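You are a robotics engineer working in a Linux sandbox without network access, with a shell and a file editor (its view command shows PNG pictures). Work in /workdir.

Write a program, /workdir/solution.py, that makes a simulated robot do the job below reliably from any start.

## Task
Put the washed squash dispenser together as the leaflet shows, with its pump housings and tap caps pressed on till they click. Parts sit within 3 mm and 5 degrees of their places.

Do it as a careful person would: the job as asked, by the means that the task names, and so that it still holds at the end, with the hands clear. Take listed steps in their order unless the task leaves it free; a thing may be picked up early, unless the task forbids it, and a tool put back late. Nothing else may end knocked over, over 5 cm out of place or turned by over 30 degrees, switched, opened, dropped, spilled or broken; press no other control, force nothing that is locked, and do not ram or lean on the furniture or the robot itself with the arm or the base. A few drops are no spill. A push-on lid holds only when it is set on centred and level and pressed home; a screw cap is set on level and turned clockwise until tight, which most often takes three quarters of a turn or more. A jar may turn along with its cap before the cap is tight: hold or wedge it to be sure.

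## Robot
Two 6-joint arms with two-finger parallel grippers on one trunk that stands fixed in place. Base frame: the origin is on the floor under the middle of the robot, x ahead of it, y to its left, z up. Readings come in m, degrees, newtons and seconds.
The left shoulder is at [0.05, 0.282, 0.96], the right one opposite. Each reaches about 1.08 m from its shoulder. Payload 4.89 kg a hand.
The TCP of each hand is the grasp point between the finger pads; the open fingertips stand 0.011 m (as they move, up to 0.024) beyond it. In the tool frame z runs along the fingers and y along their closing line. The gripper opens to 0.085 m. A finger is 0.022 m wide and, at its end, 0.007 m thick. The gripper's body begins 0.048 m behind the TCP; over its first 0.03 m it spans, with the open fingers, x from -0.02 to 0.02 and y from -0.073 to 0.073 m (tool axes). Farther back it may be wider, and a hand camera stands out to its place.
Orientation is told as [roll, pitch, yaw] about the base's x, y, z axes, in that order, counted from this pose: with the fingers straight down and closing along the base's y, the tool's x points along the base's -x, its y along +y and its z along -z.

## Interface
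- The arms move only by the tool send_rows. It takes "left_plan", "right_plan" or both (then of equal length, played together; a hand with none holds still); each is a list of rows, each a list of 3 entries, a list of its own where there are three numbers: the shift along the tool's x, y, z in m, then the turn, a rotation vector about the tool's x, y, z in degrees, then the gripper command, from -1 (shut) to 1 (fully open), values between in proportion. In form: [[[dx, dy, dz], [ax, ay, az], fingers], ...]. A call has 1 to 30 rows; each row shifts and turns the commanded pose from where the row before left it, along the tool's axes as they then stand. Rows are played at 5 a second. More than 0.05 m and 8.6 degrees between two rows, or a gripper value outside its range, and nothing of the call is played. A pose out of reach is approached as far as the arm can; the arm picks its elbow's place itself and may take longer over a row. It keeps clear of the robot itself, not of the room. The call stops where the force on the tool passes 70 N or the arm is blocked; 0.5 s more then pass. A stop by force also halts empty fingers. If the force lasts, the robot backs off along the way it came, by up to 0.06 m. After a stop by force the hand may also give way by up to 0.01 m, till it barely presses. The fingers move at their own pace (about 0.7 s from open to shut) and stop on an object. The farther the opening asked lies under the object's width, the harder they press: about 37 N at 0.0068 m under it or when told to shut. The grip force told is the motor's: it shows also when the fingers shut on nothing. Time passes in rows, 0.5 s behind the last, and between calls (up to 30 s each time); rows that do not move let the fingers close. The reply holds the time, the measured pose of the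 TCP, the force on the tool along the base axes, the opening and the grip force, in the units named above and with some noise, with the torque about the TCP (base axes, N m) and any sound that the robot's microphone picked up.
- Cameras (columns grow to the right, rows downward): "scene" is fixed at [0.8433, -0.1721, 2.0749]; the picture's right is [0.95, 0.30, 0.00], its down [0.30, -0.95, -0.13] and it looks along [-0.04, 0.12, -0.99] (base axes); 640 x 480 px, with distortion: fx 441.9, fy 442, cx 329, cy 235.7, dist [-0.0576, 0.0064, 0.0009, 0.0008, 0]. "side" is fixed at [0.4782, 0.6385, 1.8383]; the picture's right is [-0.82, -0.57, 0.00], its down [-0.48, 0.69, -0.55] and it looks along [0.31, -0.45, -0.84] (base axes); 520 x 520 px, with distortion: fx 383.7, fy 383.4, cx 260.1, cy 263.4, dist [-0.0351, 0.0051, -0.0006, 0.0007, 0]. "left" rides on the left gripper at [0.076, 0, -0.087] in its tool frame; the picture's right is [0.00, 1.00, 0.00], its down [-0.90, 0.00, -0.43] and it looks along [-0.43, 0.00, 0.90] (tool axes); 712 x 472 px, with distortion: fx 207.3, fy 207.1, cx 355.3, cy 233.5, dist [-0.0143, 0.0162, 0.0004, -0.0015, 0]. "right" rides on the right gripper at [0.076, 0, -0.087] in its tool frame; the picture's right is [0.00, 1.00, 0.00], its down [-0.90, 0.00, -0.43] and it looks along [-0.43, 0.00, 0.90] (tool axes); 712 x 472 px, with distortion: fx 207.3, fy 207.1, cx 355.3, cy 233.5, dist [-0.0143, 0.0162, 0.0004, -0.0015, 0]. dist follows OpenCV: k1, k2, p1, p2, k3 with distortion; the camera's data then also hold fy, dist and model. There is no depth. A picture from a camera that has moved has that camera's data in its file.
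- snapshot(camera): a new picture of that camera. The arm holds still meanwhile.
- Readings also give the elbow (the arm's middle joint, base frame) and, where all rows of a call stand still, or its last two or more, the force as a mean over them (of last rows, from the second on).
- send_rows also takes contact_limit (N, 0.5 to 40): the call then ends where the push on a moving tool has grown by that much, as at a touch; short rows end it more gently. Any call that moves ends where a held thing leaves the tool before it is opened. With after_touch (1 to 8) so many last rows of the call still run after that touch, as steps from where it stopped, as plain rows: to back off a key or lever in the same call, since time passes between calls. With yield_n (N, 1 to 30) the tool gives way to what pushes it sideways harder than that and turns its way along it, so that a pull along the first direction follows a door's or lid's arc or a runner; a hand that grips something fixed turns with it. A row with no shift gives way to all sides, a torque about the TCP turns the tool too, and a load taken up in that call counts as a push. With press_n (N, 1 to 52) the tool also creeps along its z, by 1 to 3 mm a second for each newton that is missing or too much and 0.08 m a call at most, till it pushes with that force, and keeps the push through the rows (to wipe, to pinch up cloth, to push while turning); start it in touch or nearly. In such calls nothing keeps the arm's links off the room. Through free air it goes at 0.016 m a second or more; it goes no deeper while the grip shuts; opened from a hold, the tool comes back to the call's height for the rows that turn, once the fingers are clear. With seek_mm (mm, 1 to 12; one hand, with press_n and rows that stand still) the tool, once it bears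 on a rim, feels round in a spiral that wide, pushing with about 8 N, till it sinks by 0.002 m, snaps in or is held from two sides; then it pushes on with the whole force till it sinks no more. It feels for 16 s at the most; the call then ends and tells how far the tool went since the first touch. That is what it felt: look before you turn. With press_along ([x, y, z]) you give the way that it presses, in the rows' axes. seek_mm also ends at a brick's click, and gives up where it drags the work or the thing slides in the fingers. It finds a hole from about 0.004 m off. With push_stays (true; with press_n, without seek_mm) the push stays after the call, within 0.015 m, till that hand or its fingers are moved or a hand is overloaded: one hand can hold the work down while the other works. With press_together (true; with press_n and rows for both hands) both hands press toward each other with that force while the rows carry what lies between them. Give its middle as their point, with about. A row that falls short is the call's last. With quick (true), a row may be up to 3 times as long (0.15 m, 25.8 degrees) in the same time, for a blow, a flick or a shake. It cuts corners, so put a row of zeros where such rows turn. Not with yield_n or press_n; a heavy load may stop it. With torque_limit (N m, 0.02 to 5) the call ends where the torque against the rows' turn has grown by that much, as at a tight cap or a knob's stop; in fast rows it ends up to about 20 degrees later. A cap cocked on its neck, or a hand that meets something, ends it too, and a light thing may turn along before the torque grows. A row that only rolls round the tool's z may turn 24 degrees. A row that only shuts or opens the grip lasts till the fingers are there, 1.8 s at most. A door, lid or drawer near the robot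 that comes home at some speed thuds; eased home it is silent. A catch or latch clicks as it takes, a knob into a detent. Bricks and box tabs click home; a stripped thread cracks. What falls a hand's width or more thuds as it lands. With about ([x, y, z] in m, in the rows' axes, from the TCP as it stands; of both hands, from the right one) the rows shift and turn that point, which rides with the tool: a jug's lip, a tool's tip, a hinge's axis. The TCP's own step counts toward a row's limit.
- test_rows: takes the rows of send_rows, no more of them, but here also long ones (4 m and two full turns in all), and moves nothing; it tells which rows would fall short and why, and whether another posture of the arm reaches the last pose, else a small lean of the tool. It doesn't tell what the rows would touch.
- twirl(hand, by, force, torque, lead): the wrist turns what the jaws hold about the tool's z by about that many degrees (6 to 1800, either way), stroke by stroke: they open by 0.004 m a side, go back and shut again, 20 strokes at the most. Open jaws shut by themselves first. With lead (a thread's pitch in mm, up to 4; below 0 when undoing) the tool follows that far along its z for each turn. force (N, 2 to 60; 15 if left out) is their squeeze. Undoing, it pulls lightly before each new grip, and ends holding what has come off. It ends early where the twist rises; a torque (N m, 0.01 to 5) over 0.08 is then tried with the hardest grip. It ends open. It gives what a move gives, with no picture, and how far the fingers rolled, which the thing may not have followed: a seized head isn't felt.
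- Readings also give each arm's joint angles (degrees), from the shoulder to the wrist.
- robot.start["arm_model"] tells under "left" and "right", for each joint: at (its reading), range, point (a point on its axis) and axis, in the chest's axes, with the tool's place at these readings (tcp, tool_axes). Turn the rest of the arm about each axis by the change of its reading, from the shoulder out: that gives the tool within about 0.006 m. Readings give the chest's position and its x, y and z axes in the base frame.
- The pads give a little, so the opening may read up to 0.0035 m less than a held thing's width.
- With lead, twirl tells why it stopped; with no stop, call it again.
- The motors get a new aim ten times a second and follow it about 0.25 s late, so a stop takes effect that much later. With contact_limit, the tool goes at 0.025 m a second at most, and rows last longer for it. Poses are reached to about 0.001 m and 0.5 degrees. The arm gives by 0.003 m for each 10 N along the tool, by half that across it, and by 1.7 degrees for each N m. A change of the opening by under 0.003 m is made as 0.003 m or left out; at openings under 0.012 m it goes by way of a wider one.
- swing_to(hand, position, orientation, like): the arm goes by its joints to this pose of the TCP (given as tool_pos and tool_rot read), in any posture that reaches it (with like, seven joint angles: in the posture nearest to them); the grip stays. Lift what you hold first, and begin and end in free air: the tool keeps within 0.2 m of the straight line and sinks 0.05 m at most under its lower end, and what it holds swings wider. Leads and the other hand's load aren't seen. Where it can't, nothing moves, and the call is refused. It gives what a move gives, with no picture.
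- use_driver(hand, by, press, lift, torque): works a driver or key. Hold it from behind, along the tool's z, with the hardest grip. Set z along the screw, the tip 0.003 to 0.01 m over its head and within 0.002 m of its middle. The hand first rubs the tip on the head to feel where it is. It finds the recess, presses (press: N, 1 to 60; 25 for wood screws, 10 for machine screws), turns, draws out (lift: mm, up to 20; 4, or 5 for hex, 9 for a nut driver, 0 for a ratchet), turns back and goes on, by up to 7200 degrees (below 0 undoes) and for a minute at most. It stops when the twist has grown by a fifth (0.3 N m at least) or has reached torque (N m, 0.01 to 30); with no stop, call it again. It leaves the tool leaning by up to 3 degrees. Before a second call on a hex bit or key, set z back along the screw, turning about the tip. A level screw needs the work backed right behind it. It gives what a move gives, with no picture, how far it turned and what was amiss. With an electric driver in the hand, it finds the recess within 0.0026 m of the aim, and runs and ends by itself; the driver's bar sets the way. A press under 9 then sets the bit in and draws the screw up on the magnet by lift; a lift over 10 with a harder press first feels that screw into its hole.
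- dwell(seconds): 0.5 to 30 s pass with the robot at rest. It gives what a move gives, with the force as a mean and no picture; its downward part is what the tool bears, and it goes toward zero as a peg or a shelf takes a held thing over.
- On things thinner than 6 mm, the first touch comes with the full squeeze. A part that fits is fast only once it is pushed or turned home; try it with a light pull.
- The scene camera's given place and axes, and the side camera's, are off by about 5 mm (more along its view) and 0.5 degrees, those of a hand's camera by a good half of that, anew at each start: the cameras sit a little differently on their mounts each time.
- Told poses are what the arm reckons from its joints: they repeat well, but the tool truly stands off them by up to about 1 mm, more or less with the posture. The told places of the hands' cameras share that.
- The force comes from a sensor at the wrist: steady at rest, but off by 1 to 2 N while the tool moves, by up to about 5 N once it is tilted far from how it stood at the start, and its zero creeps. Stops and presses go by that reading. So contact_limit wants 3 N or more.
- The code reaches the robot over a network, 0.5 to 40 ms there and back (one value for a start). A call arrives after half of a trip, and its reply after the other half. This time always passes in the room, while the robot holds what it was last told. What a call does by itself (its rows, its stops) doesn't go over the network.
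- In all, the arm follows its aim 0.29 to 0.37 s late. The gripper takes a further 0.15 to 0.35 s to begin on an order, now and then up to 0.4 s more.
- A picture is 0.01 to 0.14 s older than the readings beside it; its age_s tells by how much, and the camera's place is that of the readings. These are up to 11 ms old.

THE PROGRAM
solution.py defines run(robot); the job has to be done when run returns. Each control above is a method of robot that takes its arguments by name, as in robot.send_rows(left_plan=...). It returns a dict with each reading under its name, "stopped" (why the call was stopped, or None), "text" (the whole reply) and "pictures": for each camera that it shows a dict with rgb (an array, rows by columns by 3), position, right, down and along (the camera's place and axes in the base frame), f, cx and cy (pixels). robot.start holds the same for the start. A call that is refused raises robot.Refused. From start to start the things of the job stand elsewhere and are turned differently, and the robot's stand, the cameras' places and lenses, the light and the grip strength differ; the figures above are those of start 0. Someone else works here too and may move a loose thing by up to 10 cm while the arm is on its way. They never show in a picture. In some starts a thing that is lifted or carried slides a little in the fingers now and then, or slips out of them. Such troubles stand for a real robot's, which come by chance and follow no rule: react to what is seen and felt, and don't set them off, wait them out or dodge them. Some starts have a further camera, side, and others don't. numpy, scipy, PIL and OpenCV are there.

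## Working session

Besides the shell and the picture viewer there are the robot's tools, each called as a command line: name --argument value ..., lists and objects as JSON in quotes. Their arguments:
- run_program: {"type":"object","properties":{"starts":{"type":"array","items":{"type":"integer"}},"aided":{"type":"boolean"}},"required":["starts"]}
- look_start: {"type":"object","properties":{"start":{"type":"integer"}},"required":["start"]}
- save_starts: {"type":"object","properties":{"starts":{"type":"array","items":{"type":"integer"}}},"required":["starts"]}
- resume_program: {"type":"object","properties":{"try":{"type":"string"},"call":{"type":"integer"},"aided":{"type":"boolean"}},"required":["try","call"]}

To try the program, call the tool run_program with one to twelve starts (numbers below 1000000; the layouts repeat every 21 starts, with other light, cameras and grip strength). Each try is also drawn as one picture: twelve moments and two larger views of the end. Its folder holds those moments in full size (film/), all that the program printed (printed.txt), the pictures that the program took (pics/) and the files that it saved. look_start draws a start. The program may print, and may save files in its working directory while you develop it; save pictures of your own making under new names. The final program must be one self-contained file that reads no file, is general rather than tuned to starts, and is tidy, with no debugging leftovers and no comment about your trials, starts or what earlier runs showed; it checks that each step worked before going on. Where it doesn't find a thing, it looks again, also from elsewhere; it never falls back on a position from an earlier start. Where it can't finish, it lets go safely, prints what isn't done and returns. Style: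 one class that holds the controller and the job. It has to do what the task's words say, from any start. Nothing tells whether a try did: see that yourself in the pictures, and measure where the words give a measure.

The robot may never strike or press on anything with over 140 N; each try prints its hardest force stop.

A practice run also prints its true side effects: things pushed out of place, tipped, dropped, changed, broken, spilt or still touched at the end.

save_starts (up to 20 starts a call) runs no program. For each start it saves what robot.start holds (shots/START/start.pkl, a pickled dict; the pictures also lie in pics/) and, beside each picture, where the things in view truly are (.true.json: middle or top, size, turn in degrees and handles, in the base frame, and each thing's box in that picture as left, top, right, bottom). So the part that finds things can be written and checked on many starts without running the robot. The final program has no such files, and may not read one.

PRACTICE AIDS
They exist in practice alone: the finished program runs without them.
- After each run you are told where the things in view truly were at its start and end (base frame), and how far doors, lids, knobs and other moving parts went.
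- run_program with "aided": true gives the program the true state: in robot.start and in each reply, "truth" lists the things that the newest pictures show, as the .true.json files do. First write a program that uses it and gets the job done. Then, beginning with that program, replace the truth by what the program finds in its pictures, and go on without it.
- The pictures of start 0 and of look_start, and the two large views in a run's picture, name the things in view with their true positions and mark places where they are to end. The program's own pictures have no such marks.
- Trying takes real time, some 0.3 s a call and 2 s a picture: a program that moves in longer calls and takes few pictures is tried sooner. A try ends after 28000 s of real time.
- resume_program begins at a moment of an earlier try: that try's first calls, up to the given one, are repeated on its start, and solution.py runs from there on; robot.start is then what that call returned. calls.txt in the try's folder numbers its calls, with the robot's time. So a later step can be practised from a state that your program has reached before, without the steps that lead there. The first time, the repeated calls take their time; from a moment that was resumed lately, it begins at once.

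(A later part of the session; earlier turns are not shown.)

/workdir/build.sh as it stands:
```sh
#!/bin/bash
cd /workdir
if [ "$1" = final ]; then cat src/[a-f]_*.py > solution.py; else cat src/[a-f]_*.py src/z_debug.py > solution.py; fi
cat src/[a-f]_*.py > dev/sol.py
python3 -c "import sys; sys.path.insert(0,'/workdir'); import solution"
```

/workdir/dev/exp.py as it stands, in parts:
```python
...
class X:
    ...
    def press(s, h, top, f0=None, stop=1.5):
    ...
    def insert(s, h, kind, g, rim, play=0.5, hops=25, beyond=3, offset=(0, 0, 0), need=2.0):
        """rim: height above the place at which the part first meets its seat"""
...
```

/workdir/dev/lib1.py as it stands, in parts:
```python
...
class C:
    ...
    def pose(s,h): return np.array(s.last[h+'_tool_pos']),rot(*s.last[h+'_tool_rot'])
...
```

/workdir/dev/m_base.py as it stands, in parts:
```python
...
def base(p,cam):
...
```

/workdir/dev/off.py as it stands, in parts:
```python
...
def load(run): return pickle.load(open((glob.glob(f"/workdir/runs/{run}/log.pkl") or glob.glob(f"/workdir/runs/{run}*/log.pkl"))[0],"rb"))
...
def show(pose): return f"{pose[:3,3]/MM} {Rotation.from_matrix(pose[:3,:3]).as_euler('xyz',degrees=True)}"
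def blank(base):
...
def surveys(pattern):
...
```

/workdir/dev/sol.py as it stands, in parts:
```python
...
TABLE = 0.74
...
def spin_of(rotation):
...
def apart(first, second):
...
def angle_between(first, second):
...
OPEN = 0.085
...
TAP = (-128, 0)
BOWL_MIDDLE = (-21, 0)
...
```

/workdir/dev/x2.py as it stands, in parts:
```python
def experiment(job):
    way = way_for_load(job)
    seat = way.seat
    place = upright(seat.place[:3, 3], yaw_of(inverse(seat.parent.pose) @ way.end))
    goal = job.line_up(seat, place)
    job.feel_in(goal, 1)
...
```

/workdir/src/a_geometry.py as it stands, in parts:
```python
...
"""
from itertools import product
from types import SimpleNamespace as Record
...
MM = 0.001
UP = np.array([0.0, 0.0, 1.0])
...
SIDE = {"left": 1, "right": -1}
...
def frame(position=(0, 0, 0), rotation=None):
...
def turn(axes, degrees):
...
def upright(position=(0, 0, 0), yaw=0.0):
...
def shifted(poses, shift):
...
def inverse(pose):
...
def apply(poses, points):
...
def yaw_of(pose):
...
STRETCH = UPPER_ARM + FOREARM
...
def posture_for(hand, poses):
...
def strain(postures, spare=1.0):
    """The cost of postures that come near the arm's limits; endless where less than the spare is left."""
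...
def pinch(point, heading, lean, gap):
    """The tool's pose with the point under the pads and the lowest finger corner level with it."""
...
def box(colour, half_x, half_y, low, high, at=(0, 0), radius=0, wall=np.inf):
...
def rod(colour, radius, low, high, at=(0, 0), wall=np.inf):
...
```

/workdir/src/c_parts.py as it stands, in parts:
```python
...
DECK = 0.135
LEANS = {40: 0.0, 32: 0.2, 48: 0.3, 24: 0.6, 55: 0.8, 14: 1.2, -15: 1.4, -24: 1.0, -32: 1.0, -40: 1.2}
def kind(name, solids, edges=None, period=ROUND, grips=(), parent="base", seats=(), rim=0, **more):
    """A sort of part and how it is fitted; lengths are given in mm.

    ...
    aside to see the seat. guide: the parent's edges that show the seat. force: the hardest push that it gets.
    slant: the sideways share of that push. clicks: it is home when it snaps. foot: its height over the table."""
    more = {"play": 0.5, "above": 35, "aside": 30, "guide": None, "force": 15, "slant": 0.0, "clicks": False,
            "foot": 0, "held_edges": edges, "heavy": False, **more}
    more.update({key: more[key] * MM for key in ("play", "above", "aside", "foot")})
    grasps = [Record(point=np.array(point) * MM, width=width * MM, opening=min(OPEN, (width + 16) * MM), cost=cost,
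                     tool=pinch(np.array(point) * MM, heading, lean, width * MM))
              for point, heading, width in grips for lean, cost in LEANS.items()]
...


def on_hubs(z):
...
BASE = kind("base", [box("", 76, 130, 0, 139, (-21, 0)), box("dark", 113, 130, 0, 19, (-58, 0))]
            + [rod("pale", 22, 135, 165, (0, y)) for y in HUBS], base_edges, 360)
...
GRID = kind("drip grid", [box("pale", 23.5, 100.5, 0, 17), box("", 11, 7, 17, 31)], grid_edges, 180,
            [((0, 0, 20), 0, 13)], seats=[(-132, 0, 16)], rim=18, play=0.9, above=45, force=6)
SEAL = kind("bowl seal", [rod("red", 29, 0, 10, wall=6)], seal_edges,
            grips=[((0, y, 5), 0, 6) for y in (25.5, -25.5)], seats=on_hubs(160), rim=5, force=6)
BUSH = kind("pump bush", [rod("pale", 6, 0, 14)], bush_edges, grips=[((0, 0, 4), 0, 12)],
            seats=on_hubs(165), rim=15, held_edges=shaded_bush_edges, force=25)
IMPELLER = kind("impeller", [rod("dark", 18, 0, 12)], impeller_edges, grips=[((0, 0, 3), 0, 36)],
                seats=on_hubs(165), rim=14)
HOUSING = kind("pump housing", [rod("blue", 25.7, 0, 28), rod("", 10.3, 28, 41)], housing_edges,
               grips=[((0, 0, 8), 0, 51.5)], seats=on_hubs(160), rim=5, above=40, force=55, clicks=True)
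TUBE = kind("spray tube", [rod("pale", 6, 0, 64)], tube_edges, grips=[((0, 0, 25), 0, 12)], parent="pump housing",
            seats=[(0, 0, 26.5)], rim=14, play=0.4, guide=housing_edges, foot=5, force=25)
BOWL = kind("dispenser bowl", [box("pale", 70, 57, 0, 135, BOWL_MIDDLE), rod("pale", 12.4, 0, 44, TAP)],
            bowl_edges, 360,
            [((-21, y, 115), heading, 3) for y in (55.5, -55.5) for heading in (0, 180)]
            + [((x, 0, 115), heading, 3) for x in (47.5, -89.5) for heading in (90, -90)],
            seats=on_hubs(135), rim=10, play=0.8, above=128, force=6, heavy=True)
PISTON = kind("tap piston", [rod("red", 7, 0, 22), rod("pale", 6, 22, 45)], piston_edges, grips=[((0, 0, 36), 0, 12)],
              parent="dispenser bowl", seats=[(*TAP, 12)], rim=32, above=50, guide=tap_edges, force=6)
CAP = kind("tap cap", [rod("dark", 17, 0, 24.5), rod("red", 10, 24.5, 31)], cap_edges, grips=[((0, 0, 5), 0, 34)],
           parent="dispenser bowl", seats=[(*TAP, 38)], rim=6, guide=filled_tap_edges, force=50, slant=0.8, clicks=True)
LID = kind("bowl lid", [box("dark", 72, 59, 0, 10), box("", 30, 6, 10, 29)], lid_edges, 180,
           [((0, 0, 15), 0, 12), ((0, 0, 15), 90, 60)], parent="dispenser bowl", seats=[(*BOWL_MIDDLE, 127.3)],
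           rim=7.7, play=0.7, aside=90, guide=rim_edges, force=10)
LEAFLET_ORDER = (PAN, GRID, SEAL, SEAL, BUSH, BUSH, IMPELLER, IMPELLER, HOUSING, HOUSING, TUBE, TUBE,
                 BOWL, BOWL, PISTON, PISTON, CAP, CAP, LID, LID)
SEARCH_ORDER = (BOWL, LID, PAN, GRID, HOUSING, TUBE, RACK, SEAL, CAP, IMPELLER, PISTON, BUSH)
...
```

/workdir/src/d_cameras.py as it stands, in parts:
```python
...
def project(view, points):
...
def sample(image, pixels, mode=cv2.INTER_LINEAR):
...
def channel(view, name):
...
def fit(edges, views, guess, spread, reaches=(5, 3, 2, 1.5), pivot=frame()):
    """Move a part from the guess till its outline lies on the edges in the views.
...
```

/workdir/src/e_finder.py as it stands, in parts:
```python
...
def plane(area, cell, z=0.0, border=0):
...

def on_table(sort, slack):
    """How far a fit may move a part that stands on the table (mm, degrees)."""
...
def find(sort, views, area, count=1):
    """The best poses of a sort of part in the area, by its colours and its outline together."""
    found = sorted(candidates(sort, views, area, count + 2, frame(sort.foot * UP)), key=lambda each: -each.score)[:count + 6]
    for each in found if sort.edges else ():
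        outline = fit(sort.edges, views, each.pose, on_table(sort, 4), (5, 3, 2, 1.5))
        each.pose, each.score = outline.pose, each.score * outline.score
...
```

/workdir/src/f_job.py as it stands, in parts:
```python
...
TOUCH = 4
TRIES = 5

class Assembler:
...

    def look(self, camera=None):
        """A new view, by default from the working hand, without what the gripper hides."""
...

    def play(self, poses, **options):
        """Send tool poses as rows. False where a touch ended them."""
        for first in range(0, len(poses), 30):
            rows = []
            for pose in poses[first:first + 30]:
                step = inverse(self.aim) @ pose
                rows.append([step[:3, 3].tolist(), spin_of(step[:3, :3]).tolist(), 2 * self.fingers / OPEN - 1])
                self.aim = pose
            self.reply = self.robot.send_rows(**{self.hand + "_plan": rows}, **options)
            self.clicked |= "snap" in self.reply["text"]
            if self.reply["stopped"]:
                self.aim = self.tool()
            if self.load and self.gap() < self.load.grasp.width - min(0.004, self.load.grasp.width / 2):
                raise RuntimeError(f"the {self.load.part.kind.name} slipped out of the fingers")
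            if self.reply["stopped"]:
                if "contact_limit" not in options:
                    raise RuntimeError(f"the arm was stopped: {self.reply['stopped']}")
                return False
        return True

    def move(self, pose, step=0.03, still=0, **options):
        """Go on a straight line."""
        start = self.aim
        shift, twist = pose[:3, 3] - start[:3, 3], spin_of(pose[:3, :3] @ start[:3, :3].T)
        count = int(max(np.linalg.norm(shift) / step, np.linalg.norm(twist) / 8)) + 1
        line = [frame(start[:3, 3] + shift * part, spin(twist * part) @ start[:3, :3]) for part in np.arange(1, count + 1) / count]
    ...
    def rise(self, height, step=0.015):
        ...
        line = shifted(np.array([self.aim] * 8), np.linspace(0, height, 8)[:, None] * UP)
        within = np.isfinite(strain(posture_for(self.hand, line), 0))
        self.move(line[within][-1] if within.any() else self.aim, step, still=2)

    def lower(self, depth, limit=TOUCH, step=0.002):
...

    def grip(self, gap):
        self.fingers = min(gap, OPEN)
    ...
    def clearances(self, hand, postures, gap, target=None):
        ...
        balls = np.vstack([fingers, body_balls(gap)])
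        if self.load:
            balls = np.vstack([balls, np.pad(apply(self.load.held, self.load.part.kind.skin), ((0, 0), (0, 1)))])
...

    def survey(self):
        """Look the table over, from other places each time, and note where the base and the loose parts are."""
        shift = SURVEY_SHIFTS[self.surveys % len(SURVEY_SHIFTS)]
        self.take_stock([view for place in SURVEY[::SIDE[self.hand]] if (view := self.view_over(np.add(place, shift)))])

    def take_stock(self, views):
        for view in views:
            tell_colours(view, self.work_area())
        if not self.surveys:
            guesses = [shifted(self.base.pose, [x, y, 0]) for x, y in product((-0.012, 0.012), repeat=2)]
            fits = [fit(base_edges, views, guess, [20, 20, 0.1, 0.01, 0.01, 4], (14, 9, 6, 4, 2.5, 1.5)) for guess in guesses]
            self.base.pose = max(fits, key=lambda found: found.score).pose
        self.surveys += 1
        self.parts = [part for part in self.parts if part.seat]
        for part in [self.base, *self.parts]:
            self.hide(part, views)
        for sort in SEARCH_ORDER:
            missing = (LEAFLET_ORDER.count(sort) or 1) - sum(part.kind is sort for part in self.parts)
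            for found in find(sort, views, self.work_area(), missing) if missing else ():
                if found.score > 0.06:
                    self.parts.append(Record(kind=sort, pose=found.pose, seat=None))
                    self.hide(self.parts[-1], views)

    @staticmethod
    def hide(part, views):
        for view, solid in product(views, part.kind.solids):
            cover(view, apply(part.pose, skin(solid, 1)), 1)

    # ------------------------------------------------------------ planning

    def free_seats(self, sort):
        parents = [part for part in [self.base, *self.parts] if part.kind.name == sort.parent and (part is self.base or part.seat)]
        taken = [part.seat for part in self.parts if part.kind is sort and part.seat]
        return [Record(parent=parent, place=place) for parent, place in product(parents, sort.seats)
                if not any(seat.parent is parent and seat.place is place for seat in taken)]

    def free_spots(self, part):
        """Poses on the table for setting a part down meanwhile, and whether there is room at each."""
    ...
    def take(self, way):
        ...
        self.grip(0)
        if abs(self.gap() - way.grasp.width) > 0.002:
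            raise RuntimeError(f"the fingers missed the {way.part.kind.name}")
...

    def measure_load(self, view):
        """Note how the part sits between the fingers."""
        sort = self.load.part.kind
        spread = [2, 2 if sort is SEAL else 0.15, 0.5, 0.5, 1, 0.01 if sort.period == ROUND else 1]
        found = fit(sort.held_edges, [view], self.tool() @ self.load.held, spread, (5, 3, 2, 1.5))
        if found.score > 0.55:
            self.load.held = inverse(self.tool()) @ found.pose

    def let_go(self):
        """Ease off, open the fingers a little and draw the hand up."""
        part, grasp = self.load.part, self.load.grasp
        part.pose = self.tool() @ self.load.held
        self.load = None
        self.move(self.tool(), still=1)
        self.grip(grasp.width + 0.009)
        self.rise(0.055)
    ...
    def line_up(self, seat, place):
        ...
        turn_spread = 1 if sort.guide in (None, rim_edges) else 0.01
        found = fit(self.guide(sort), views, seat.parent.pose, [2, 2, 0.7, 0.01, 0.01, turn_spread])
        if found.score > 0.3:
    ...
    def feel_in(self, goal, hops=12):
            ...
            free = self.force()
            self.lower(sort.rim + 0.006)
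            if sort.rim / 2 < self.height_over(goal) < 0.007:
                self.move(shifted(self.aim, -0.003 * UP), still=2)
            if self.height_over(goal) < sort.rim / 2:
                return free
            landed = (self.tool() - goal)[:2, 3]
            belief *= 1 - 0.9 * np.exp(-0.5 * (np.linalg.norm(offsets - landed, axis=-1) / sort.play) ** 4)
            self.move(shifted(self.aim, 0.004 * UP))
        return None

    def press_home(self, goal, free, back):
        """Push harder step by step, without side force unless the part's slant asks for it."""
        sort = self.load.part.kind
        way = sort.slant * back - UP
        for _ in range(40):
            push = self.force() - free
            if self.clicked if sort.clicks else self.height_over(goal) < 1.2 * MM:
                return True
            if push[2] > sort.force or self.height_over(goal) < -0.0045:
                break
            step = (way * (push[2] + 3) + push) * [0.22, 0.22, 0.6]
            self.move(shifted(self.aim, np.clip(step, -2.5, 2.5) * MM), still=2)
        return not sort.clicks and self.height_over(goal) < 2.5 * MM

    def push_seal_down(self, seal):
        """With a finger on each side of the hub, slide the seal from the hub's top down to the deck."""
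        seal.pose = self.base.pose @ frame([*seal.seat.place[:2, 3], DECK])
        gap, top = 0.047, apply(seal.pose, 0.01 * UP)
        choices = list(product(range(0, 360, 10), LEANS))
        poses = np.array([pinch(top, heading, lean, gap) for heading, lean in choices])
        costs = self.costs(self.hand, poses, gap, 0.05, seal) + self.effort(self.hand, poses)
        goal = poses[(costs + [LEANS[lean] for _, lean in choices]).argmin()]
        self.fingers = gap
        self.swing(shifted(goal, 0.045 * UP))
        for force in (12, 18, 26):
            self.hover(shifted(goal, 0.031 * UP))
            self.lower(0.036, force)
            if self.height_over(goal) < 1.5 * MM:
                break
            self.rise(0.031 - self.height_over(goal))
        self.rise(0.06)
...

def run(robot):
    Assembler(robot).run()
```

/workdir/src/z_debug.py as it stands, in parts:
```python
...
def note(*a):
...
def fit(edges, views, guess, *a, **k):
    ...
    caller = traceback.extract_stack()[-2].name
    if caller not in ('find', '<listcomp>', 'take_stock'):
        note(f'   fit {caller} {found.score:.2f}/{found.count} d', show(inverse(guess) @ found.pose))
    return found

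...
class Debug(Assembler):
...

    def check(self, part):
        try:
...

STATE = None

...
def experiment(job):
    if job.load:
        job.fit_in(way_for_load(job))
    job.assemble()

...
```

```bash
cd /workdir && python3 - <<'E'
def sub(p,*pairs):
    s=open(p).read()
    for a,b in zip(pairs[::2],pairs[1::2]):
        assert s.count(a)==1,(p,s.count(a),a)
        s=s.replace(a,b)
    open(p,'w').write(s)
def between(p,a,b,new):
    s=open(p).read(); i=s.index(a); j=s.index(b,i) if b else len(s)
    open(p,'w').write(s[:i]+new+s[j:])
open('dev/ed.py','w').write('''def sub(p,*pairs):
    s=open(p).read()
    for a,b in zip(pairs[::2],pairs[1::2]):
        assert s.count(a)==1,(p,s.count(a),a)
        s=s.replace(a,b)
    open(p,'w').write(s)
def between(p,a,b,new):
    s=open(p).read(); i=s.index(a); j=s.index(b,i) if b else len(s)
    open(p,'w').write(s[:i]+new+s[j:])
''')

sub('src/a_geometry.py','from itertools import product','from contextlib import suppress\nfrom itertools import product')

# ---- parts
sub('src/c_parts.py',
'''    slant: the sideways share of that push. clicks: it is home when it snaps. foot: its height over the table."""
    more = {"play": 0.5, "above": 35, "aside": 30, "guide": None, "force": 15, "slant": 0.0, "clicks": False,
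            "foot": 0, "held_edges": edges, "heavy": False, **more}''',
'''    slant: the sideways share of that push. probe: the push that tells a tight fit from the rim.
    clicks: it is home when it snaps. shoulders: the gap and height at which two fingertips can push it down.
    foot: its height over the table."""
    more = {"play": 0.5, "above": 35, "aside": 30, "guide": None, "force": 6, "slant": 0.0, "probe": 3, "clicks": False,
            "shoulders": None, "foot": 0, "held_edges": edges, "heavy": False, **more}''',
'''tool=pinch(np.array(point) * MM, heading, lean, width * MM))''',
'''tool=pinch(np.array(point) * MM, heading, lean, width * MM), pivot=upright(np.array(point) * MM, heading))''',
'[((0, 0, 20), 0, 13)], seats=[(-132, 0, 16)], rim=18, play=0.9, above=45, force=6)','[((0, 0, 20), 0, 14)], seats=[(-132, 0, 16)], rim=18, play=0.9, above=45)',
'seats=on_hubs(160), rim=5, force=6)','seats=on_hubs(160), rim=5,\n            force=7, probe=7, shoulders=(47, 10))',
'held_edges=shaded_bush_edges, force=25)','held_edges=shaded_bush_edges, force=30, probe=12)',
'seats=on_hubs(165), rim=14)','seats=on_hubs(165), rim=14, force=35, probe=17, shoulders=(18, 7))',
'above=40, force=55, clicks=True)','above=40, force=55, clicks=True,\n               shoulders=(25, 28))',
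'foot=5, force=25)','foot=5, force=30, probe=12)',
'above=128, force=6, heavy=True)','above=128, heavy=True)',
'guide=tap_edges, force=6)','guide=tap_edges)',
'box("", 30, 6, 10, 29)]','box("", 30, 7, 10, 29)]',
'[((0, 0, 15), 0, 12), ((0, 0, 15), 90, 60)]','[((0, 0, 15), 0, 14), ((0, 0, 15), 90, 60)]',
'[box("pale", 70, 57, 0, 135, BOWL_MIDDLE), rod("pale", 12.4, 0, 44, TAP)]','[box("", 70, 57, 0, 135, BOWL_MIDDLE), rod("", 12.4, 0, 44, TAP)]')

# ---- finder
sub('src/e_finder.py',
'''def on_table(sort, slack):''',
'''def ring_votes(views, points, cell, inner, outer):
    """For a grid of points: how well the views show a pale ring with these radii round each."""
    spokes = plane(Record(pose=frame(), half=(outer, outer)), cell, border=2)[..., :2]
    radii = np.linalg.norm(spokes, axis=-1, keepdims=True) + 1e-9
    rise, fall = (np.exp(-((radii - radius) / cell) ** 2) for radius in (inner, outer))
    template = spokes / radii * (rise / rise.sum() - fall / fall.sum())
    votes, weights = 0, 3
    for view in views:
        pixels = project(view, points)
        weight = cv2.erode(sample(view.free, pixels, cv2.INTER_NEAREST), None) / ((points - view.pose[:3, 3]) ** 2).sum(-1)
        slopes = np.array(np.gradient(sample(channel(view, "white"), pixels)))
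        votes, weights = votes + weight * slopes / np.sqrt((slopes**2).sum(0) + 9), weights + weight
    return np.float32(sum(cv2.filter2D(votes[axis] / weights, -1, template[..., axis]) for axis in (0, 1)))


def bowl_candidates(views, area, count, cell=0.002, border=70):
    """Likely poses of the clear bowls, by the collar round their hole and the mouth of their tap."""
    collars = ring_votes(views, plane(area, cell, 0.0097), cell, 0.0296, 0.035)
    taps = ring_votes(views, plane(area, cell, 0.044, border), cell, 0.0075, 0.0123)
    places, yaws = plane(area, cell), np.radians(np.arange(360))
    for _ in range(count):
        at = np.unravel_index(collars.argmax(), collars.shape)
        circle = np.add(at, border) + TAP[0] * MM / cell * np.c_[np.cos(yaws), np.sin(yaws)]
        tap = sample(taps, circle[:, ::-1])
        yield Record(score=collars[at] * tap.max() / 2, pose=upright(places[at], yaw_of(area.pose) + tap.argmax()))
        collars[np.linalg.norm(places - places[at], axis=-1) < 0.06] = -1


def on_table(sort, slack):''',
'''    found = sorted(candidates(sort, views, area, count + 2, frame(sort.foot * UP)), key=lambda each: -each.score)[:count + 6]''',
'''    found = bowl_candidates(views, area, count + 2) if sort is BOWL else candidates(sort, views, area, count + 2, frame(sort.foot * UP))
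    found = sorted(found, key=lambda each: -each.score)[:count + 6]''',
'on_table(sort, 4), (5, 3, 2, 1.5))','on_table(sort, 4))')

# ---- job
J='src/f_job.py'
sub(J,'TRIES = 5','TRIES = 8',
'''            if self.load and self.gap() < self.load.grasp.width - min(0.004, self.load.grasp.width / 2):
''','''            if self.load and not self.holding():
''',
'''    def look(self, camera=None):''','''    def holding(self):
        width = self.load.grasp.width
        return self.gap() > width - min(0.005, width / 2)

    def look(self, camera=None):''',
'''        within = np.isfinite(strain(posture_for(self.hand, line), 0))
        self.move(line[within][-1] if within.any() else self.aim, step, still=2)
''','''        spans = np.hypot(*posture_for(self.hand, line)[:, 1:3].T)
        self.move(line[spans <= max(STRETCH - 0.002, spans[0])][-1], step, still=2)
''',
'''    def grip(self, gap):''','''    def press(self, free, force, done, way=-UP):
        """Push harder step by step, and only along the way, till it is done or the force is reached.

        free: the force on the hand when it touches nothing."""
        for _ in range(60):
            push = self.force() - free
            if done() or push[2] > force:
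                break
            step = (way * (push[2] + 3) + push) * [0.22, 0.22, 0.6]
            self.move(shifted(self.aim, np.clip(step, -2.5, 2.5) * MM), still=2)
        return done()

    def ease_off(self, lift=0.0):
        """End a push."""
        self.move(frame(self.tool()[:3, 3] + lift * UP, self.aim[:3, :3]), still=1)

    def grip(self, gap):''',
'if abs(self.gap() - way.grasp.width) > 0.002:','if abs(self.gap() - way.grasp.width) > 0.0025:',
'''        self.move(self.tool(), still=1)
        self.grip(grasp.width + 0.009)''','''        self.ease_off()
        self.grip(grasp.width + 0.009)''',
'[2, 2, 0.7, 0.01, 0.01, turn_spread])','[2, 2, 0.7, 0.01, 0.01, turn_spread], (6, 4, 2.5, 1.5))')

between(J,'    def survey(self):','    @staticmethod','''    def survey(self):
        """Look the table over and note where the base and the loose parts are; again from elsewhere while one is missing."""
        self.parts = [part for part in self.parts if part.seat]
        views = []
        for _ in SURVEY_SHIFTS:
            shift = SURVEY_SHIFTS[self.surveys % len(SURVEY_SHIFTS)]
            self.surveys += 1
            new = [view for place in SURVEY[::SIDE[self.hand]] if (view := self.view_over(np.add(place, shift)))]
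            for view in new:
                tell_colours(view, self.work_area())
            if not views:
                self.measure_base(new)
            for part in [self.base, *self.parts]:
                self.hide(part, new)
            views += new
            self.take_stock(views)
            if not any(self.missing(sort) for sort in SEARCH_ORDER):
                return

    def missing(self, sort):
        return (LEAFLET_ORDER.count(sort) or 1) - sum(part.kind is sort for part in self.parts)

    def measure_base(self, views):
        guesses = [shifted(self.base.pose, [x, y, 0]) for x, y in ((0, 0), *product((-0.012, 0.012), repeat=2))]
        fits = [fit(self.guide(BASE), views, guess, [20, 20, 0.1, 0.01, 0.01, 4], (14, 9, 6, 4, 2.5, 1.5)) for guess in guesses]
        change = max(fits, key=lambda found: found.score).pose @ inverse(self.base.pose)
        for part in [self.base, *self.parts]:
            part.pose = change @ part.pose

    def take_stock(self, views):
        for sort in SEARCH_ORDER:
            for found in find(sort, views, self.work_area(), self.missing(sort)) if self.missing(sort) else ():
                if found.score > 0.09:
                    self.parts.append(Record(kind=sort, pose=found.pose, seat=None))
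                    self.hide(self.parts[-1], views)

''')

between(J,'    def measure_load(self, view):','    def let_go','''    def measure_load(self, view):
        """Note how the part sits between the fingers, and whether it has slid there."""
        sort, pivot = self.load.part.kind, self.load.grasp.pivot
        guess, sideways = self.tool() @ self.load.held, 2 if sort is SEAL else 0.15
        found = fit(sort.held_edges, [view], guess, [2, sideways, 0.5, 0.5, 1, 1 if sort.period else 0.01], pivot=pivot)
        slid = max((fit(sort.held_edges, [view], guess @ pivot @ frame(-drop * UP, turn("y", tip)) @ inverse(pivot),
                        [4, sideways, 4, 0.5, 6, 0.01], (9, 5, 3, 2, 1.5), pivot)
                    for drop, tip in product((0.002, 0.008), (-8, 0, 8))), key=lambda each: each.score)
        if slid.score > max(0.7, found.score + 0.3):
            found = slid
        if found.score > 0.55:
            self.load.held = inverse(self.tool()) @ found.pose

''')

between(J,'            self.lower(sort.rim + 0.006)','def run(robot):','''            self.lower(sort.rim + 0.006)
            if self.press(free, sort.probe, lambda: self.height_over(goal) < max(sort.rim / 2, sort.rim - 0.0027)):
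                return free
            landed = (self.tool() - goal)[:2, 3]
            belief *= 1 - 0.9 * np.exp(-0.5 * (np.linalg.norm(offsets - landed, axis=-1) / sort.play) ** 4)
            self.ease_off(0.004)
        return None

    def press_home(self, goal, free, back):
        """Push the held part down till it is there or has clicked. True where it is home."""
        sort = self.load.part.kind
        depth = -4.5 * MM if sort.clicks else 1.2 * MM
        self.press(free, sort.force, lambda: self.height_over(goal) < depth or sort.clicks and self.clicked, sort.slant * back - UP)
        return self.clicked if sort.clicks else self.height_over(goal) < 2.5 * MM

    def push_down(self, part):
        """With a fingertip on either side of its middle, push a part that fits tightly down to its seat."""
        sort = part.kind
        gap, top = np.array(sort.shoulders) * MM
        choices = list(product(range(0, 360, 10), LEANS))
        poses = np.array([pinch(apply(part.pose, top * UP), heading, lean, gap) for heading, lean in choices])
        costs = self.costs(self.hand, poses, gap + 0.009, 0.05, part) + self.effort(self.hand, poses)
        if np.isinf(costs.min()):
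            raise RuntimeError(f"the fingers don't get to the {sort.name}")
        goal = poses[(costs + [LEANS[lean] for _, lean in choices]).argmin()]
        ahead = goal[:3, 2] * [1, 1, 0] / np.hypot(*goal[:2, 2])
        self.fingers = gap
        self.swing(shifted(goal, 0.045 * UP))
        for shift in (0.004, 0.009, -0.003):
            self.hover(shifted(goal, 0.031 * UP + shift * ahead), 2)
            free = self.force()
            self.lower(0.036, 6)
            self.press(free, 46, lambda: self.clicked if sort.clicks else
                       self.height_over(goal) < 0.5 * MM and (self.force() - free)[2] > 28)
            home = self.clicked if sort.clicks else self.height_over(goal) < 1.5 * MM
            self.ease_off()
            self.grip(gap + 0.004)
            self.rise(0.034 - self.height_over(goal))
            if home:
                break
            self.fingers = gap
        self.rise(0.03)

    def sits(self, part):
        """Look from two sides whether the part is on its seat and no higher."""
        sort, start, views = part.kind, self.tool(), []
        for aside in (0.035, -0.035):
            self.swing(self.vantage(start, 0.035, aside))
            views.append(self.look())
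        found = max((fit(sort.edges, views, shifted(part.pose, height * UP), [2, 2, 3, 1.5, 1.5, 1 if sort.period else 0.01])
                     for height in (0, 0.007, 0.014)), key=lambda each: each.score)
        return found.score > 0.3 and (found.pose - part.pose)[2, 3] < 0.004

    def fit_in(self, way):
        part, seat, sort = way.part, way.seat, way.part.kind
        place = upright(seat.place[:3, 3], yaw_of(inverse(seat.parent.pose) @ way.end))
        self.clicked = False
        for _ in range(2):
            goal = self.line_up(seat, place)
            free = self.feel_in(goal)
            if free is not None:
                home = self.press_home(goal, free, seat.parent.pose[:3, 0])
                if home or sort.shoulders:
                    break
            self.ease_off()
            self.rise(sort.above - self.height_over(goal))
        else:
            raise RuntimeError(f"the {sort.name} doesn't go in")
        tight = sort is SEAL or not home or not sort.clicks and (self.force() - free)[2] > 8
        self.let_go()
        part.pose = seat.parent.pose @ place
        if sort is SEAL:
            part.pose[2, 3] = seat.parent.pose[2, 3] + DECK
        part.seat = seat
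        for push in (tight, True):
            if push and sort.shoulders:
                self.push_down(part)
            if self.sits(part) and (self.clicked or not sort.clicks):
                return
        part.seat = None
        raise RuntimeError(f"the {sort.name} isn't home")

    # ------------------------------------------------------------ the whole job

    def recover(self):
        """After a mishap: get the hand empty and clear."""
        self.ease_off()
        if self.load and self.holding():
            self.rise(0.03)
            spots, free = self.free_spots(self.load.part)
            tools = shifted(spots[free] @ inverse(self.load.held), 0.004 * UP)
            costs = self.costs(self.hand, tools, self.load.grasp.opening, 0.05) + self.effort(self.hand, tools)
            if np.isinf(costs.min(initial=np.inf)):
                raise RuntimeError(f"there is no room for the {self.load.part.kind.name}")
            self.set_down(spots[free][costs.argmin()])
        else:
            self.load = None
            self.grip(max(self.fingers, self.gap() + 0.01))
            self.rise(0.08)

    def install(self, sort):
        """Bring one part of this sort to its seat, over again after each mishap."""
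        in_order = True
        for _ in range(TRIES):
            try:
                if not in_order:
                    self.recover()
                    self.survey()
                    in_order = True
                way = self.approach(sort)
                self.take(way)
                if way.seat:
                    return self.fit_in(way)
                self.set_down(way.end)
            except RuntimeError as mishap:
                print(f"trying again: {mishap}")
                in_order = False
        raise RuntimeError(f"the {sort.name} couldn't be fitted")

    def left_to_do(self):
        return LEAFLET_ORDER[sum(part.seat is not None for part in self.parts):]

    def assemble(self):
        for sort in self.left_to_do():
            self.install(sort)

    def run(self):
        try:
            self.use("right")
            self.park()
            self.find_base()
            self.survey()
            self.assemble()
        except (RuntimeError, self.robot.Refused) as trouble:
            print(f"stopped: {trouble}; not done: {', '.join(sort.name for sort in self.left_to_do())}")
            with suppress(RuntimeError, self.robot.Refused):
                self.recover()
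        with suppress(RuntimeError, self.robot.Refused):
            self.park()


''')
E
./build.sh && grep -n "TEXT" runs/018*/notes.txt | grep -v "snap\|contact\|touch" | cut -c1-260 | sed 's/.*TEXT #[0-9]* //' | sed 's/[0-9]\+/N/g' | sort | uniq -c | sort -rn | head
```

```text
      2 ['stopped in row N (left hand): the held thing left the tool; the commanded pose is now the measured one']
      1 ['stopped in row N (right hand): the held thing left the tool; the commanded pose is now the measured one']
      1 ['stopped in row N (right hand): the force on the tool passed its limit at N N (the readings are from after the stop); the commanded pose is now the measured one']
      1 ['heard: thud', 'stopped in row N (left hand): the held thing left the tool; the commanded pose is now the measured one']
```

```bash
cd /workdir && python3 - <<'E'
import sys; sys.path.insert(0,'dev')
from ed import *
J='src/f_job.py'
between(J,'    def play(self, poses','    def move(','''    def play(self, poses, **options):
        """Send tool poses as rows. False where a touch ended them."""
        while poses:
            rows = []
            for pose in poses[:30]:
                step = inverse(self.aim) @ pose
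                rows.append([step[:3, 3].tolist(), spin_of(step[:3, :3]).tolist(), 2 * self.fingers / OPEN - 1])
                self.aim = pose
            self.reply = self.robot.send_rows(**{self.hand + "_plan": rows}, **options)
            self.clicked |= "snap" in self.reply["text"]
            stop, played = self.reply["stopped"], len(rows)
            if stop:
                self.aim = self.tool()
                played = apart(np.array(poses[:30]), self.aim).argmin()
            if self.load and self.gap() < self.load.grasp.width - min(0.005, self.load.grasp.width / 2):
                lost, self.load = self.load.part, None
                raise RuntimeError(f"the {lost.kind.name} slipped out of the fingers")
            if stop and "left the tool" not in stop:
                if "contact_limit" not in options:
                    raise RuntimeError(f"the arm was stopped: {stop}")
                return False
            poses = poses[played:]
        return True

''')
between(J,'    def holding(self):','    def look(','')
between(J,'    def push_down(self, part):','    # ------------------------------------------------------------ the whole job','''    def fit_in(self, way):
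        part, seat, sort = way.part, way.seat, way.part.kind
        place = upright(seat.place[:3, 3], yaw_of(inverse(seat.parent.pose) @ way.end))
        self.clicked = False
        for _ in range(2):
            goal = self.line_up(seat, place)
            free = self.feel_in(goal)
            if free is not None:
                home = self.press_home(goal, free, seat.parent.pose[:3, 0])
                if home or sort.shoulders:
                    break
            self.ease_off()
            self.rise(sort.above - self.height_over(goal))
        else:
            raise RuntimeError(f"the {sort.name} doesn't go in")
        if sort is SEAL:
            place[2, 3] = DECK
        part.tight = sort is SEAL or not home or not sort.clicks and (self.force() - free)[2] > 8
        part.pose, part.seat, part.seen_from = seat.parent.pose @ place, seat, shifted(goal, 0.055 * UP)
        self.let_go()

    def push_down(self, part):
        """With a fingertip on either side of its middle, push a part that fits tightly down to its seat."""
        sort = part.kind
        gap, top = np.array(sort.shoulders) * MM
        choices = list(product(range(0, 360, 10), LEANS))
        poses = np.array([pinch(apply(part.pose, top * UP), heading, lean, gap) for heading, lean in choices])
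        costs = self.costs(self.hand, poses, gap + 0.009, 0.05, part) + self.effort(self.hand, poses)
        if np.isinf(costs.min()):
            raise RuntimeError(f"the fingers don't get to the {sort.name}")
        goal = poses[(costs + [LEANS[lean] for _, lean in choices]).argmin()]
        ahead = goal[:3, 2] * [1, 1, 0] / np.hypot(*goal[:2, 2])
        self.fingers = gap
        self.swing(shifted(goal, 0.045 * UP))
        for shift in (0.004, 0.009, -0.003):
            self.fingers = gap
            self.hover(shifted(goal, 0.031 * UP + shift * ahead), 2)
            free = self.force()
            self.lower(0.036, 6)
            self.press(free, 46, lambda: self.clicked if sort.clicks else
                       self.height_over(goal) < 0.5 * MM and (self.force() - free)[2] > 28)
            home = self.clicked if sort.clicks else self.height_over(goal) < 1.5 * MM
            self.ease_off()
            self.grip(gap + 0.004)
            self.rise(0.034 - self.height_over(goal))
            if home:
                break

    def sits(self, part):
        """Look from two sides whether the part is on its seat and no higher."""
        sort, views = part.kind, []
        for aside in (0.035, -0.035):
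            self.swing(self.vantage(part.seen_from, 0.035, aside))
            views.append(self.look())
        found = max((fit(sort.edges, views, shifted(part.pose, height * UP), [2, 2, 3, 1.5, 1.5, 1 if sort.period else 0.01])
                     for height in (0, 0.007, 0.014)), key=lambda each: each.score)
        return found.score > 0.3 and (found.pose - part.pose)[2, 3] < 0.004

    def settle(self, part):
        """See that a part on its seat is home, and push it there where it isn't."""
        for push in (part.tight, True):
            if push and part.kind.shoulders:
                self.push_down(part)
            if self.sits(part) and (self.clicked or not part.kind.clicks):
                return
        part.seat = None
        raise RuntimeError(f"the {part.kind.name} isn't home")

''')
sub(J,'''        part, grasp = self.load.part, self.load.grasp
        part.pose = self.tool() @ self.load.held
        self.load = None
''','''        grasp, self.load = self.load.grasp, None
''',
'''        self.let_go()
        part.pose = upright([*part.pose[:2, 3], TABLE], yaw_of(part.pose))
''','''        part.pose = upright([*pose[:2, 3], TABLE], yaw_of(pose))
        self.let_go()
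''',
'if self.load and self.holding():','if self.load:',
'''        in_order = True
        for _ in range(TRIES):''','''        in_order, way = True, None
        for _ in range(TRIES):''',
'''                way = self.approach(sort)
                self.take(way)
                if way.seat:
                    return self.fit_in(way)
                self.set_down(way.end)
''','''                if not (way and way.part.seat):
                    way = self.approach(sort)
                    self.take(way)
                    if not way.seat:
                        self.set_down(way.end)
                        continue
                    self.fit_in(way)
                self.use(way.hand)
                return self.settle(way.part)
''')
D='src/z_debug.py'
between(D,'    def check(self, part):','STATE = None','''    def press(self, free, force, done, *a):
        n = self.robot.calls
        r = Assembler.press(self, free, force, done, *a)
        goal = traceback.sys._getframe(1).f_locals.get('goal')
        if self.robot.calls > n: note('   press', traceback.extract_stack()[-2].name, r, self.robot.calls - n, 'steps', (self.tool() - goal)[:3, 3] / MM, 'F', self.force() - free)
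        return r

    def sits(self, part):
        r = Assembler.sits(self, part)
        note('   placed', part.kind.name, r, self.tell(part.kind, part.pose))
        if not r: BRIEF.append('?')
        return r


''')
between(D,'    def press_home(self, goal, free, back):','    def press(self','')
sub(D,'''    if caller not in ('find', '<listcomp>', 'take_stock'):
        note(f'   fit {caller} {found.score:.2f}/{found.count} d', show(inverse(guess) @ found.pose))
''','''    if caller == '<genexpr>':
        caller = traceback.extract_stack()[-3].name
        if caller in ('sits', 'measure_load'): LINES[-1] += f' |{found.score:.2f}' + (' ' + show(inverse(traceback.sys._getframe(2).f_locals['part'].pose) @ found.pose) if caller == 'sits' else '')
    elif caller not in ('find', '<listcomp>', 'take_stock', 'measure_base'):
        note(f'   fit {caller} {found.score:.2f}/{found.count} d', show(inverse(guess) @ found.pose))
''',
'''        job.fit_in(way_for_load(job))
''','''        way = way_for_load(job)
        job.fit_in(way)
        job.settle(way.part)
''')
E
./build.sh && cat > /tmp/a.py <<'E'
import sys; sys.path.insert(0,'/workdir/dev')
from off import *
kinds={s.name:s for s in SEARCH_ORDER}
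rows={}
for d in sorted(glob.glob('/workdir/runs/01[78]*/log.pkl')):
    log=pickle.load(open(d,'rb'))
    for i,k in enumerate(log):
        if not k['load']: continue
        name,held=k['load']; sort=kinds[name]
        tools=[(apart(t@g.tool,inverse(held))+angle_between(t@g.tool,inverse(held))/1000,n) for n,g in enumerate(sort.grasps) for t in sort.turns[:1]]
        g=sort.grasps[min(tools)[1]]; pivot=g.pivot; v=view(k)
        guess,sideways=k['tool']@held,2 if sort is SEAL else 0.15
        t=time.time()
        found = fit(sort.held_edges, [v], guess, [2, sideways, 0.5, 0.5, 1, 1 if sort.period else 0.01], pivot=pivot)
        slid = max((fit(sort.held_edges, [v], guess @ pivot @ frame(-drop * UP, turn("y", tip)) @ inverse(pivot),
                        [4, sideways, 4, 0.5, 6, 0.01], (9, 5, 3, 2, 1.5), pivot)
                    for drop, tip in product((0.002, 0.008), (-8, 0, 8))), key=lambda each: each.score)
        rows.setdefault(name,[]).append((found.score,slid.score,time.time()-t))
        if slid.score>max(.7,found.score+.2): print(d.split('/')[-2],i,name,'%.2f %.2f'%(found.score,slid.score),show(inverse(guess@pivot)@slid.pose@pivot))
for n,r in rows.items():
    r=np.array(r); print(n,len(r),'still',np.round(np.percentile(r[:,0],[0,25,50,100])*100),'gain max',round((r[:,1]-r[:,0]).max(),2),'t %.2f'%r[:,2].mean())
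E
python3 /tmp/a.py
```

```text
017_start0 10 drip pan 0.32 0.92 [-0.4 -0.  -5.3] [-0.3 -9.5  0. ]
017_start0 11 drip pan 0.37 0.83 [-0.2 -0.  -5.1] [ -0.3 -10.5   0. ]
017_start0 95 tap piston 0.44 0.75 [ 0.8  0.  -7.8] [0.  2.7 0. ]
018_start1 10 drip pan 0.54 0.76 [-0.5  0.  -3.9] [0.3 0.6 0. ]
018_start1 11 drip pan 0.27 0.76 [-0.5  0.  -3.3] [-0.  0. -0.]
018_start1 38 pump bush 0.70 1.00 [ 0.6 -0.  -1.2] [-0.  -2.6 -0. ]
018_start1 62 impeller 0.45 0.97 [-2.8  0.   9.8] [-0.  -0.4  0. ]
018_start1 64 impeller 0.28 0.79 [-2.8 -0.   9.6] [-0.  -0.5  0. ]
018_start14 10 drip pan 0.57 0.81 [ 0.1 -0.  -5. ] [  0.  -11.6  -0. ]
018_start14 11 drip pan 0.38 0.85 [-1.9 -0.  -4.3] [-0.3  7.4  0. ]
018_start14 29 pump bush 0.73 1.00 [ 1.3  0.  -8.2] [ 0.1 -1.8 -0. ]
018_start14 36 pump bush 0.47 0.77 [ 1.1  0.  -0.5] [ 0.  -8.3 -0. ]
018_start14 52 impeller 0.45 1.00 [-1.5  0.  10.3] [ 0.  -5.2  0. ]
018_start14 66 impeller 0.42 0.97 [-1.3  0.   9.4] [-0.  -5.3 -0. ]
018_start14 76 pump housing 0.65 1.00 [ 1.   0.1 -2.5] [-0.2 -0.2 -0. ]
018_start2 10 drip pan 0.44 0.88 [-1.3 -0.  -5.1] [ 0.2 10.4  0. ]
018_start2 11 drip pan 0.42 0.87 [ 0.2  0.  -6.8] [ 0.1 -9.2 -0. ]
018_start3 10 drip pan 0.34 0.88 [-0.1  0.  -4.3] [ -0.3 -12.    0. ]
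018_start3 11 drip pan 0.43 0.84 [ 0.  -0.  -4.5] [ -0.3 -11.9   0. ]
018_start3 53 impeller 0.26 0.97 [-2.   0.   4.4] [-0.  -0.4  0. ]
018_start3 67 impeller 0.41 0.93 [-1.4 -0.   8.9] [-0.  -5.6 -0. ]
018_start3 69 impeller 0.32 0.77 [-1.5 -0.   8.6] [-0.  4.  0.]
018_start3 92 pump housing 0.68 1.00 [ 0.8  0.1 -2.5] [-0.2 -1.2 -0. ]
018_start3 157 tap piston 0.36 0.80 [-0.2 -0.  -8.6] [-0.  -0.2  0. ]
018_start3 159 tap piston 0.45 0.90 [-0.5 -0.  -7.9] [0.  0.5 0. ]
018_start4 10 drip pan 0.45 0.84 [ 0.1  0.  -3.3] [ -0.2 -13.4   0. ]
018_start4 11 drip pan 0.43 0.85 [-1.7  0.  -4.4] [0.2 9.4 0. ]
018_start4 67 impeller 0.50 0.97 [-2.1 -0.   9.6] [ 0. -5.  0.]
018_start4 77 pump housing 0.63 0.97 [ 1.1  0.  -2.8] [-0.1 -0.8 -0. ]
018_start5 10 drip pan 0.46 0.84 [-1.6 -0.  -3.9] [-0.1  9.  -0. ]
018_start5 11 drip pan 0.42 0.86 [-1.5  0.  -4.3] [-0.1  8.7 -0. ]
018_start5 20 bowl seal 0.79 1.00 [-0.1  0.1 -3.2] [-0.1 -1.1 -0. ]
018_start5 21 bowl seal 0.74 0.98 [ 0.7  1.  -3.8] [-0.  -1.2 -0. ]
018_start5 31 pump bush 0.53 0.77 [-0.   0.  -0.8] [ 0.  -7.6  0. ]
018_start5 80 tap piston 0.70 0.90 [ 0.5  0.  -2.2] [ 0.  1. -0.]
018_start5 81 tap piston 0.56 0.80 [ 0.4  0.  -2.4] [ 0.   1.7 -0. ]
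018_start5 84 tap piston 0.40 0.83 [ 0.5 -0.  -8.3] [ 0.  -6.6  0. ]
018_start5 85 tap piston 0.44 0.83 [ 2.4 -0.  -1.4] [-0.  4. -0.]
drip pan 21 still [ 27.  42.  45. 100.] gain max 0.6 t 0.06
drip grid 21 still [79. 91. 93. 99.] gain max 0.1 t 0.06
bowl seal 44 still [ 74.  95.  98. 100.] gain max 0.24 t 0.06
pump bush 36 still [ 30.  57.  70. 100.] gain max 0.37 t 0.04
impeller 70 still [  7.  36.  48. 100.] gain max 0.71 t 0.04
pump housing 45 still [58. 72. 78. 95.] gain max 0.35 t 0.05
spray tube 18 still [76. 85. 91. 96.] gain max 0.14 t 0.05
dispenser bowl 20 still [51. 74. 83. 94.] gain max 0.12 t 0.11
tap piston 18 still [27. 41. 44. 70.] gain max 0.45 t 0.04
tap cap 17 still [ 82.  86.  90. 100.] gain max 0.08 t 0.06
bowl lid 6 still [ 69.  78.  94. 100.] gain max 0.0 t 0.05
```

```bash
cd /workdir && python3 - <<'E'
import sys; sys.path.insert(0,'dev')
from ed import *
J='src/f_job.py'
between(J,'        slid = max((fit(sort.held_edges','        if found.score > 0.55','')
E
./build.sh && cat > /tmp/a.py <<'E'
import sys; sys.path.insert(0,'/workdir/dev')
from off import *
n={}
for name,log,ids in surveys('018_start[14]'):
    n[name]=n.get(name,0)+1
    if n[name]>3 or n[name]==2: continue
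    j=blank(log[ids[0]]['base']); views=[view(log[i]) for i in ids]
    t=time.time()
    for v in views: tell_colours(v,j.work_area())
    j.measure_base(views); j.hide(j.base,views); j.take_stock(views)
    print(name,len(j.parts),show(j.base.pose),[show(p.pose) for p in j.parts[:2]],time.time()-t)
E
python3 /tmp/a.py
```

```text
018_start1 21 [900.2  -0.7 739.7] [-0. -0.  0.] ['[924.  236.1 739.4] [-0.  -0.   4.7]', '[ 999.5 -245.3  738.7] [   0.     0.  -176.7]'] 8.777347803115845
018_start1 16 [900.4  -0.8 739.8] [-0. -0. -0.] ['[924.2 235.8 739.1] [ 0.  -0.   4.6]', '[1015.3 -245.9  738.9] [   0.    0. -176.]'] 8.907867193222046
018_start4 21 [900.5  -1.3 739.8] [-0. -0. -0.] ['[981.2 264.1 738.3] [ 0.  -0.  -9.1]', '[ 871.6 -259.   738.7] [  0.   0. 157.]'] 9.171276092529297
018_start4 15 [900.6  -1.7 739.7] [-0.  -0.  -0.1] ['[981.2 264.  738.6] [ 0.  -0.  -9.2]', '[ 871.6 -259.1  738.8] [  0.    0.  156.8]'] 9.149609804153442
```

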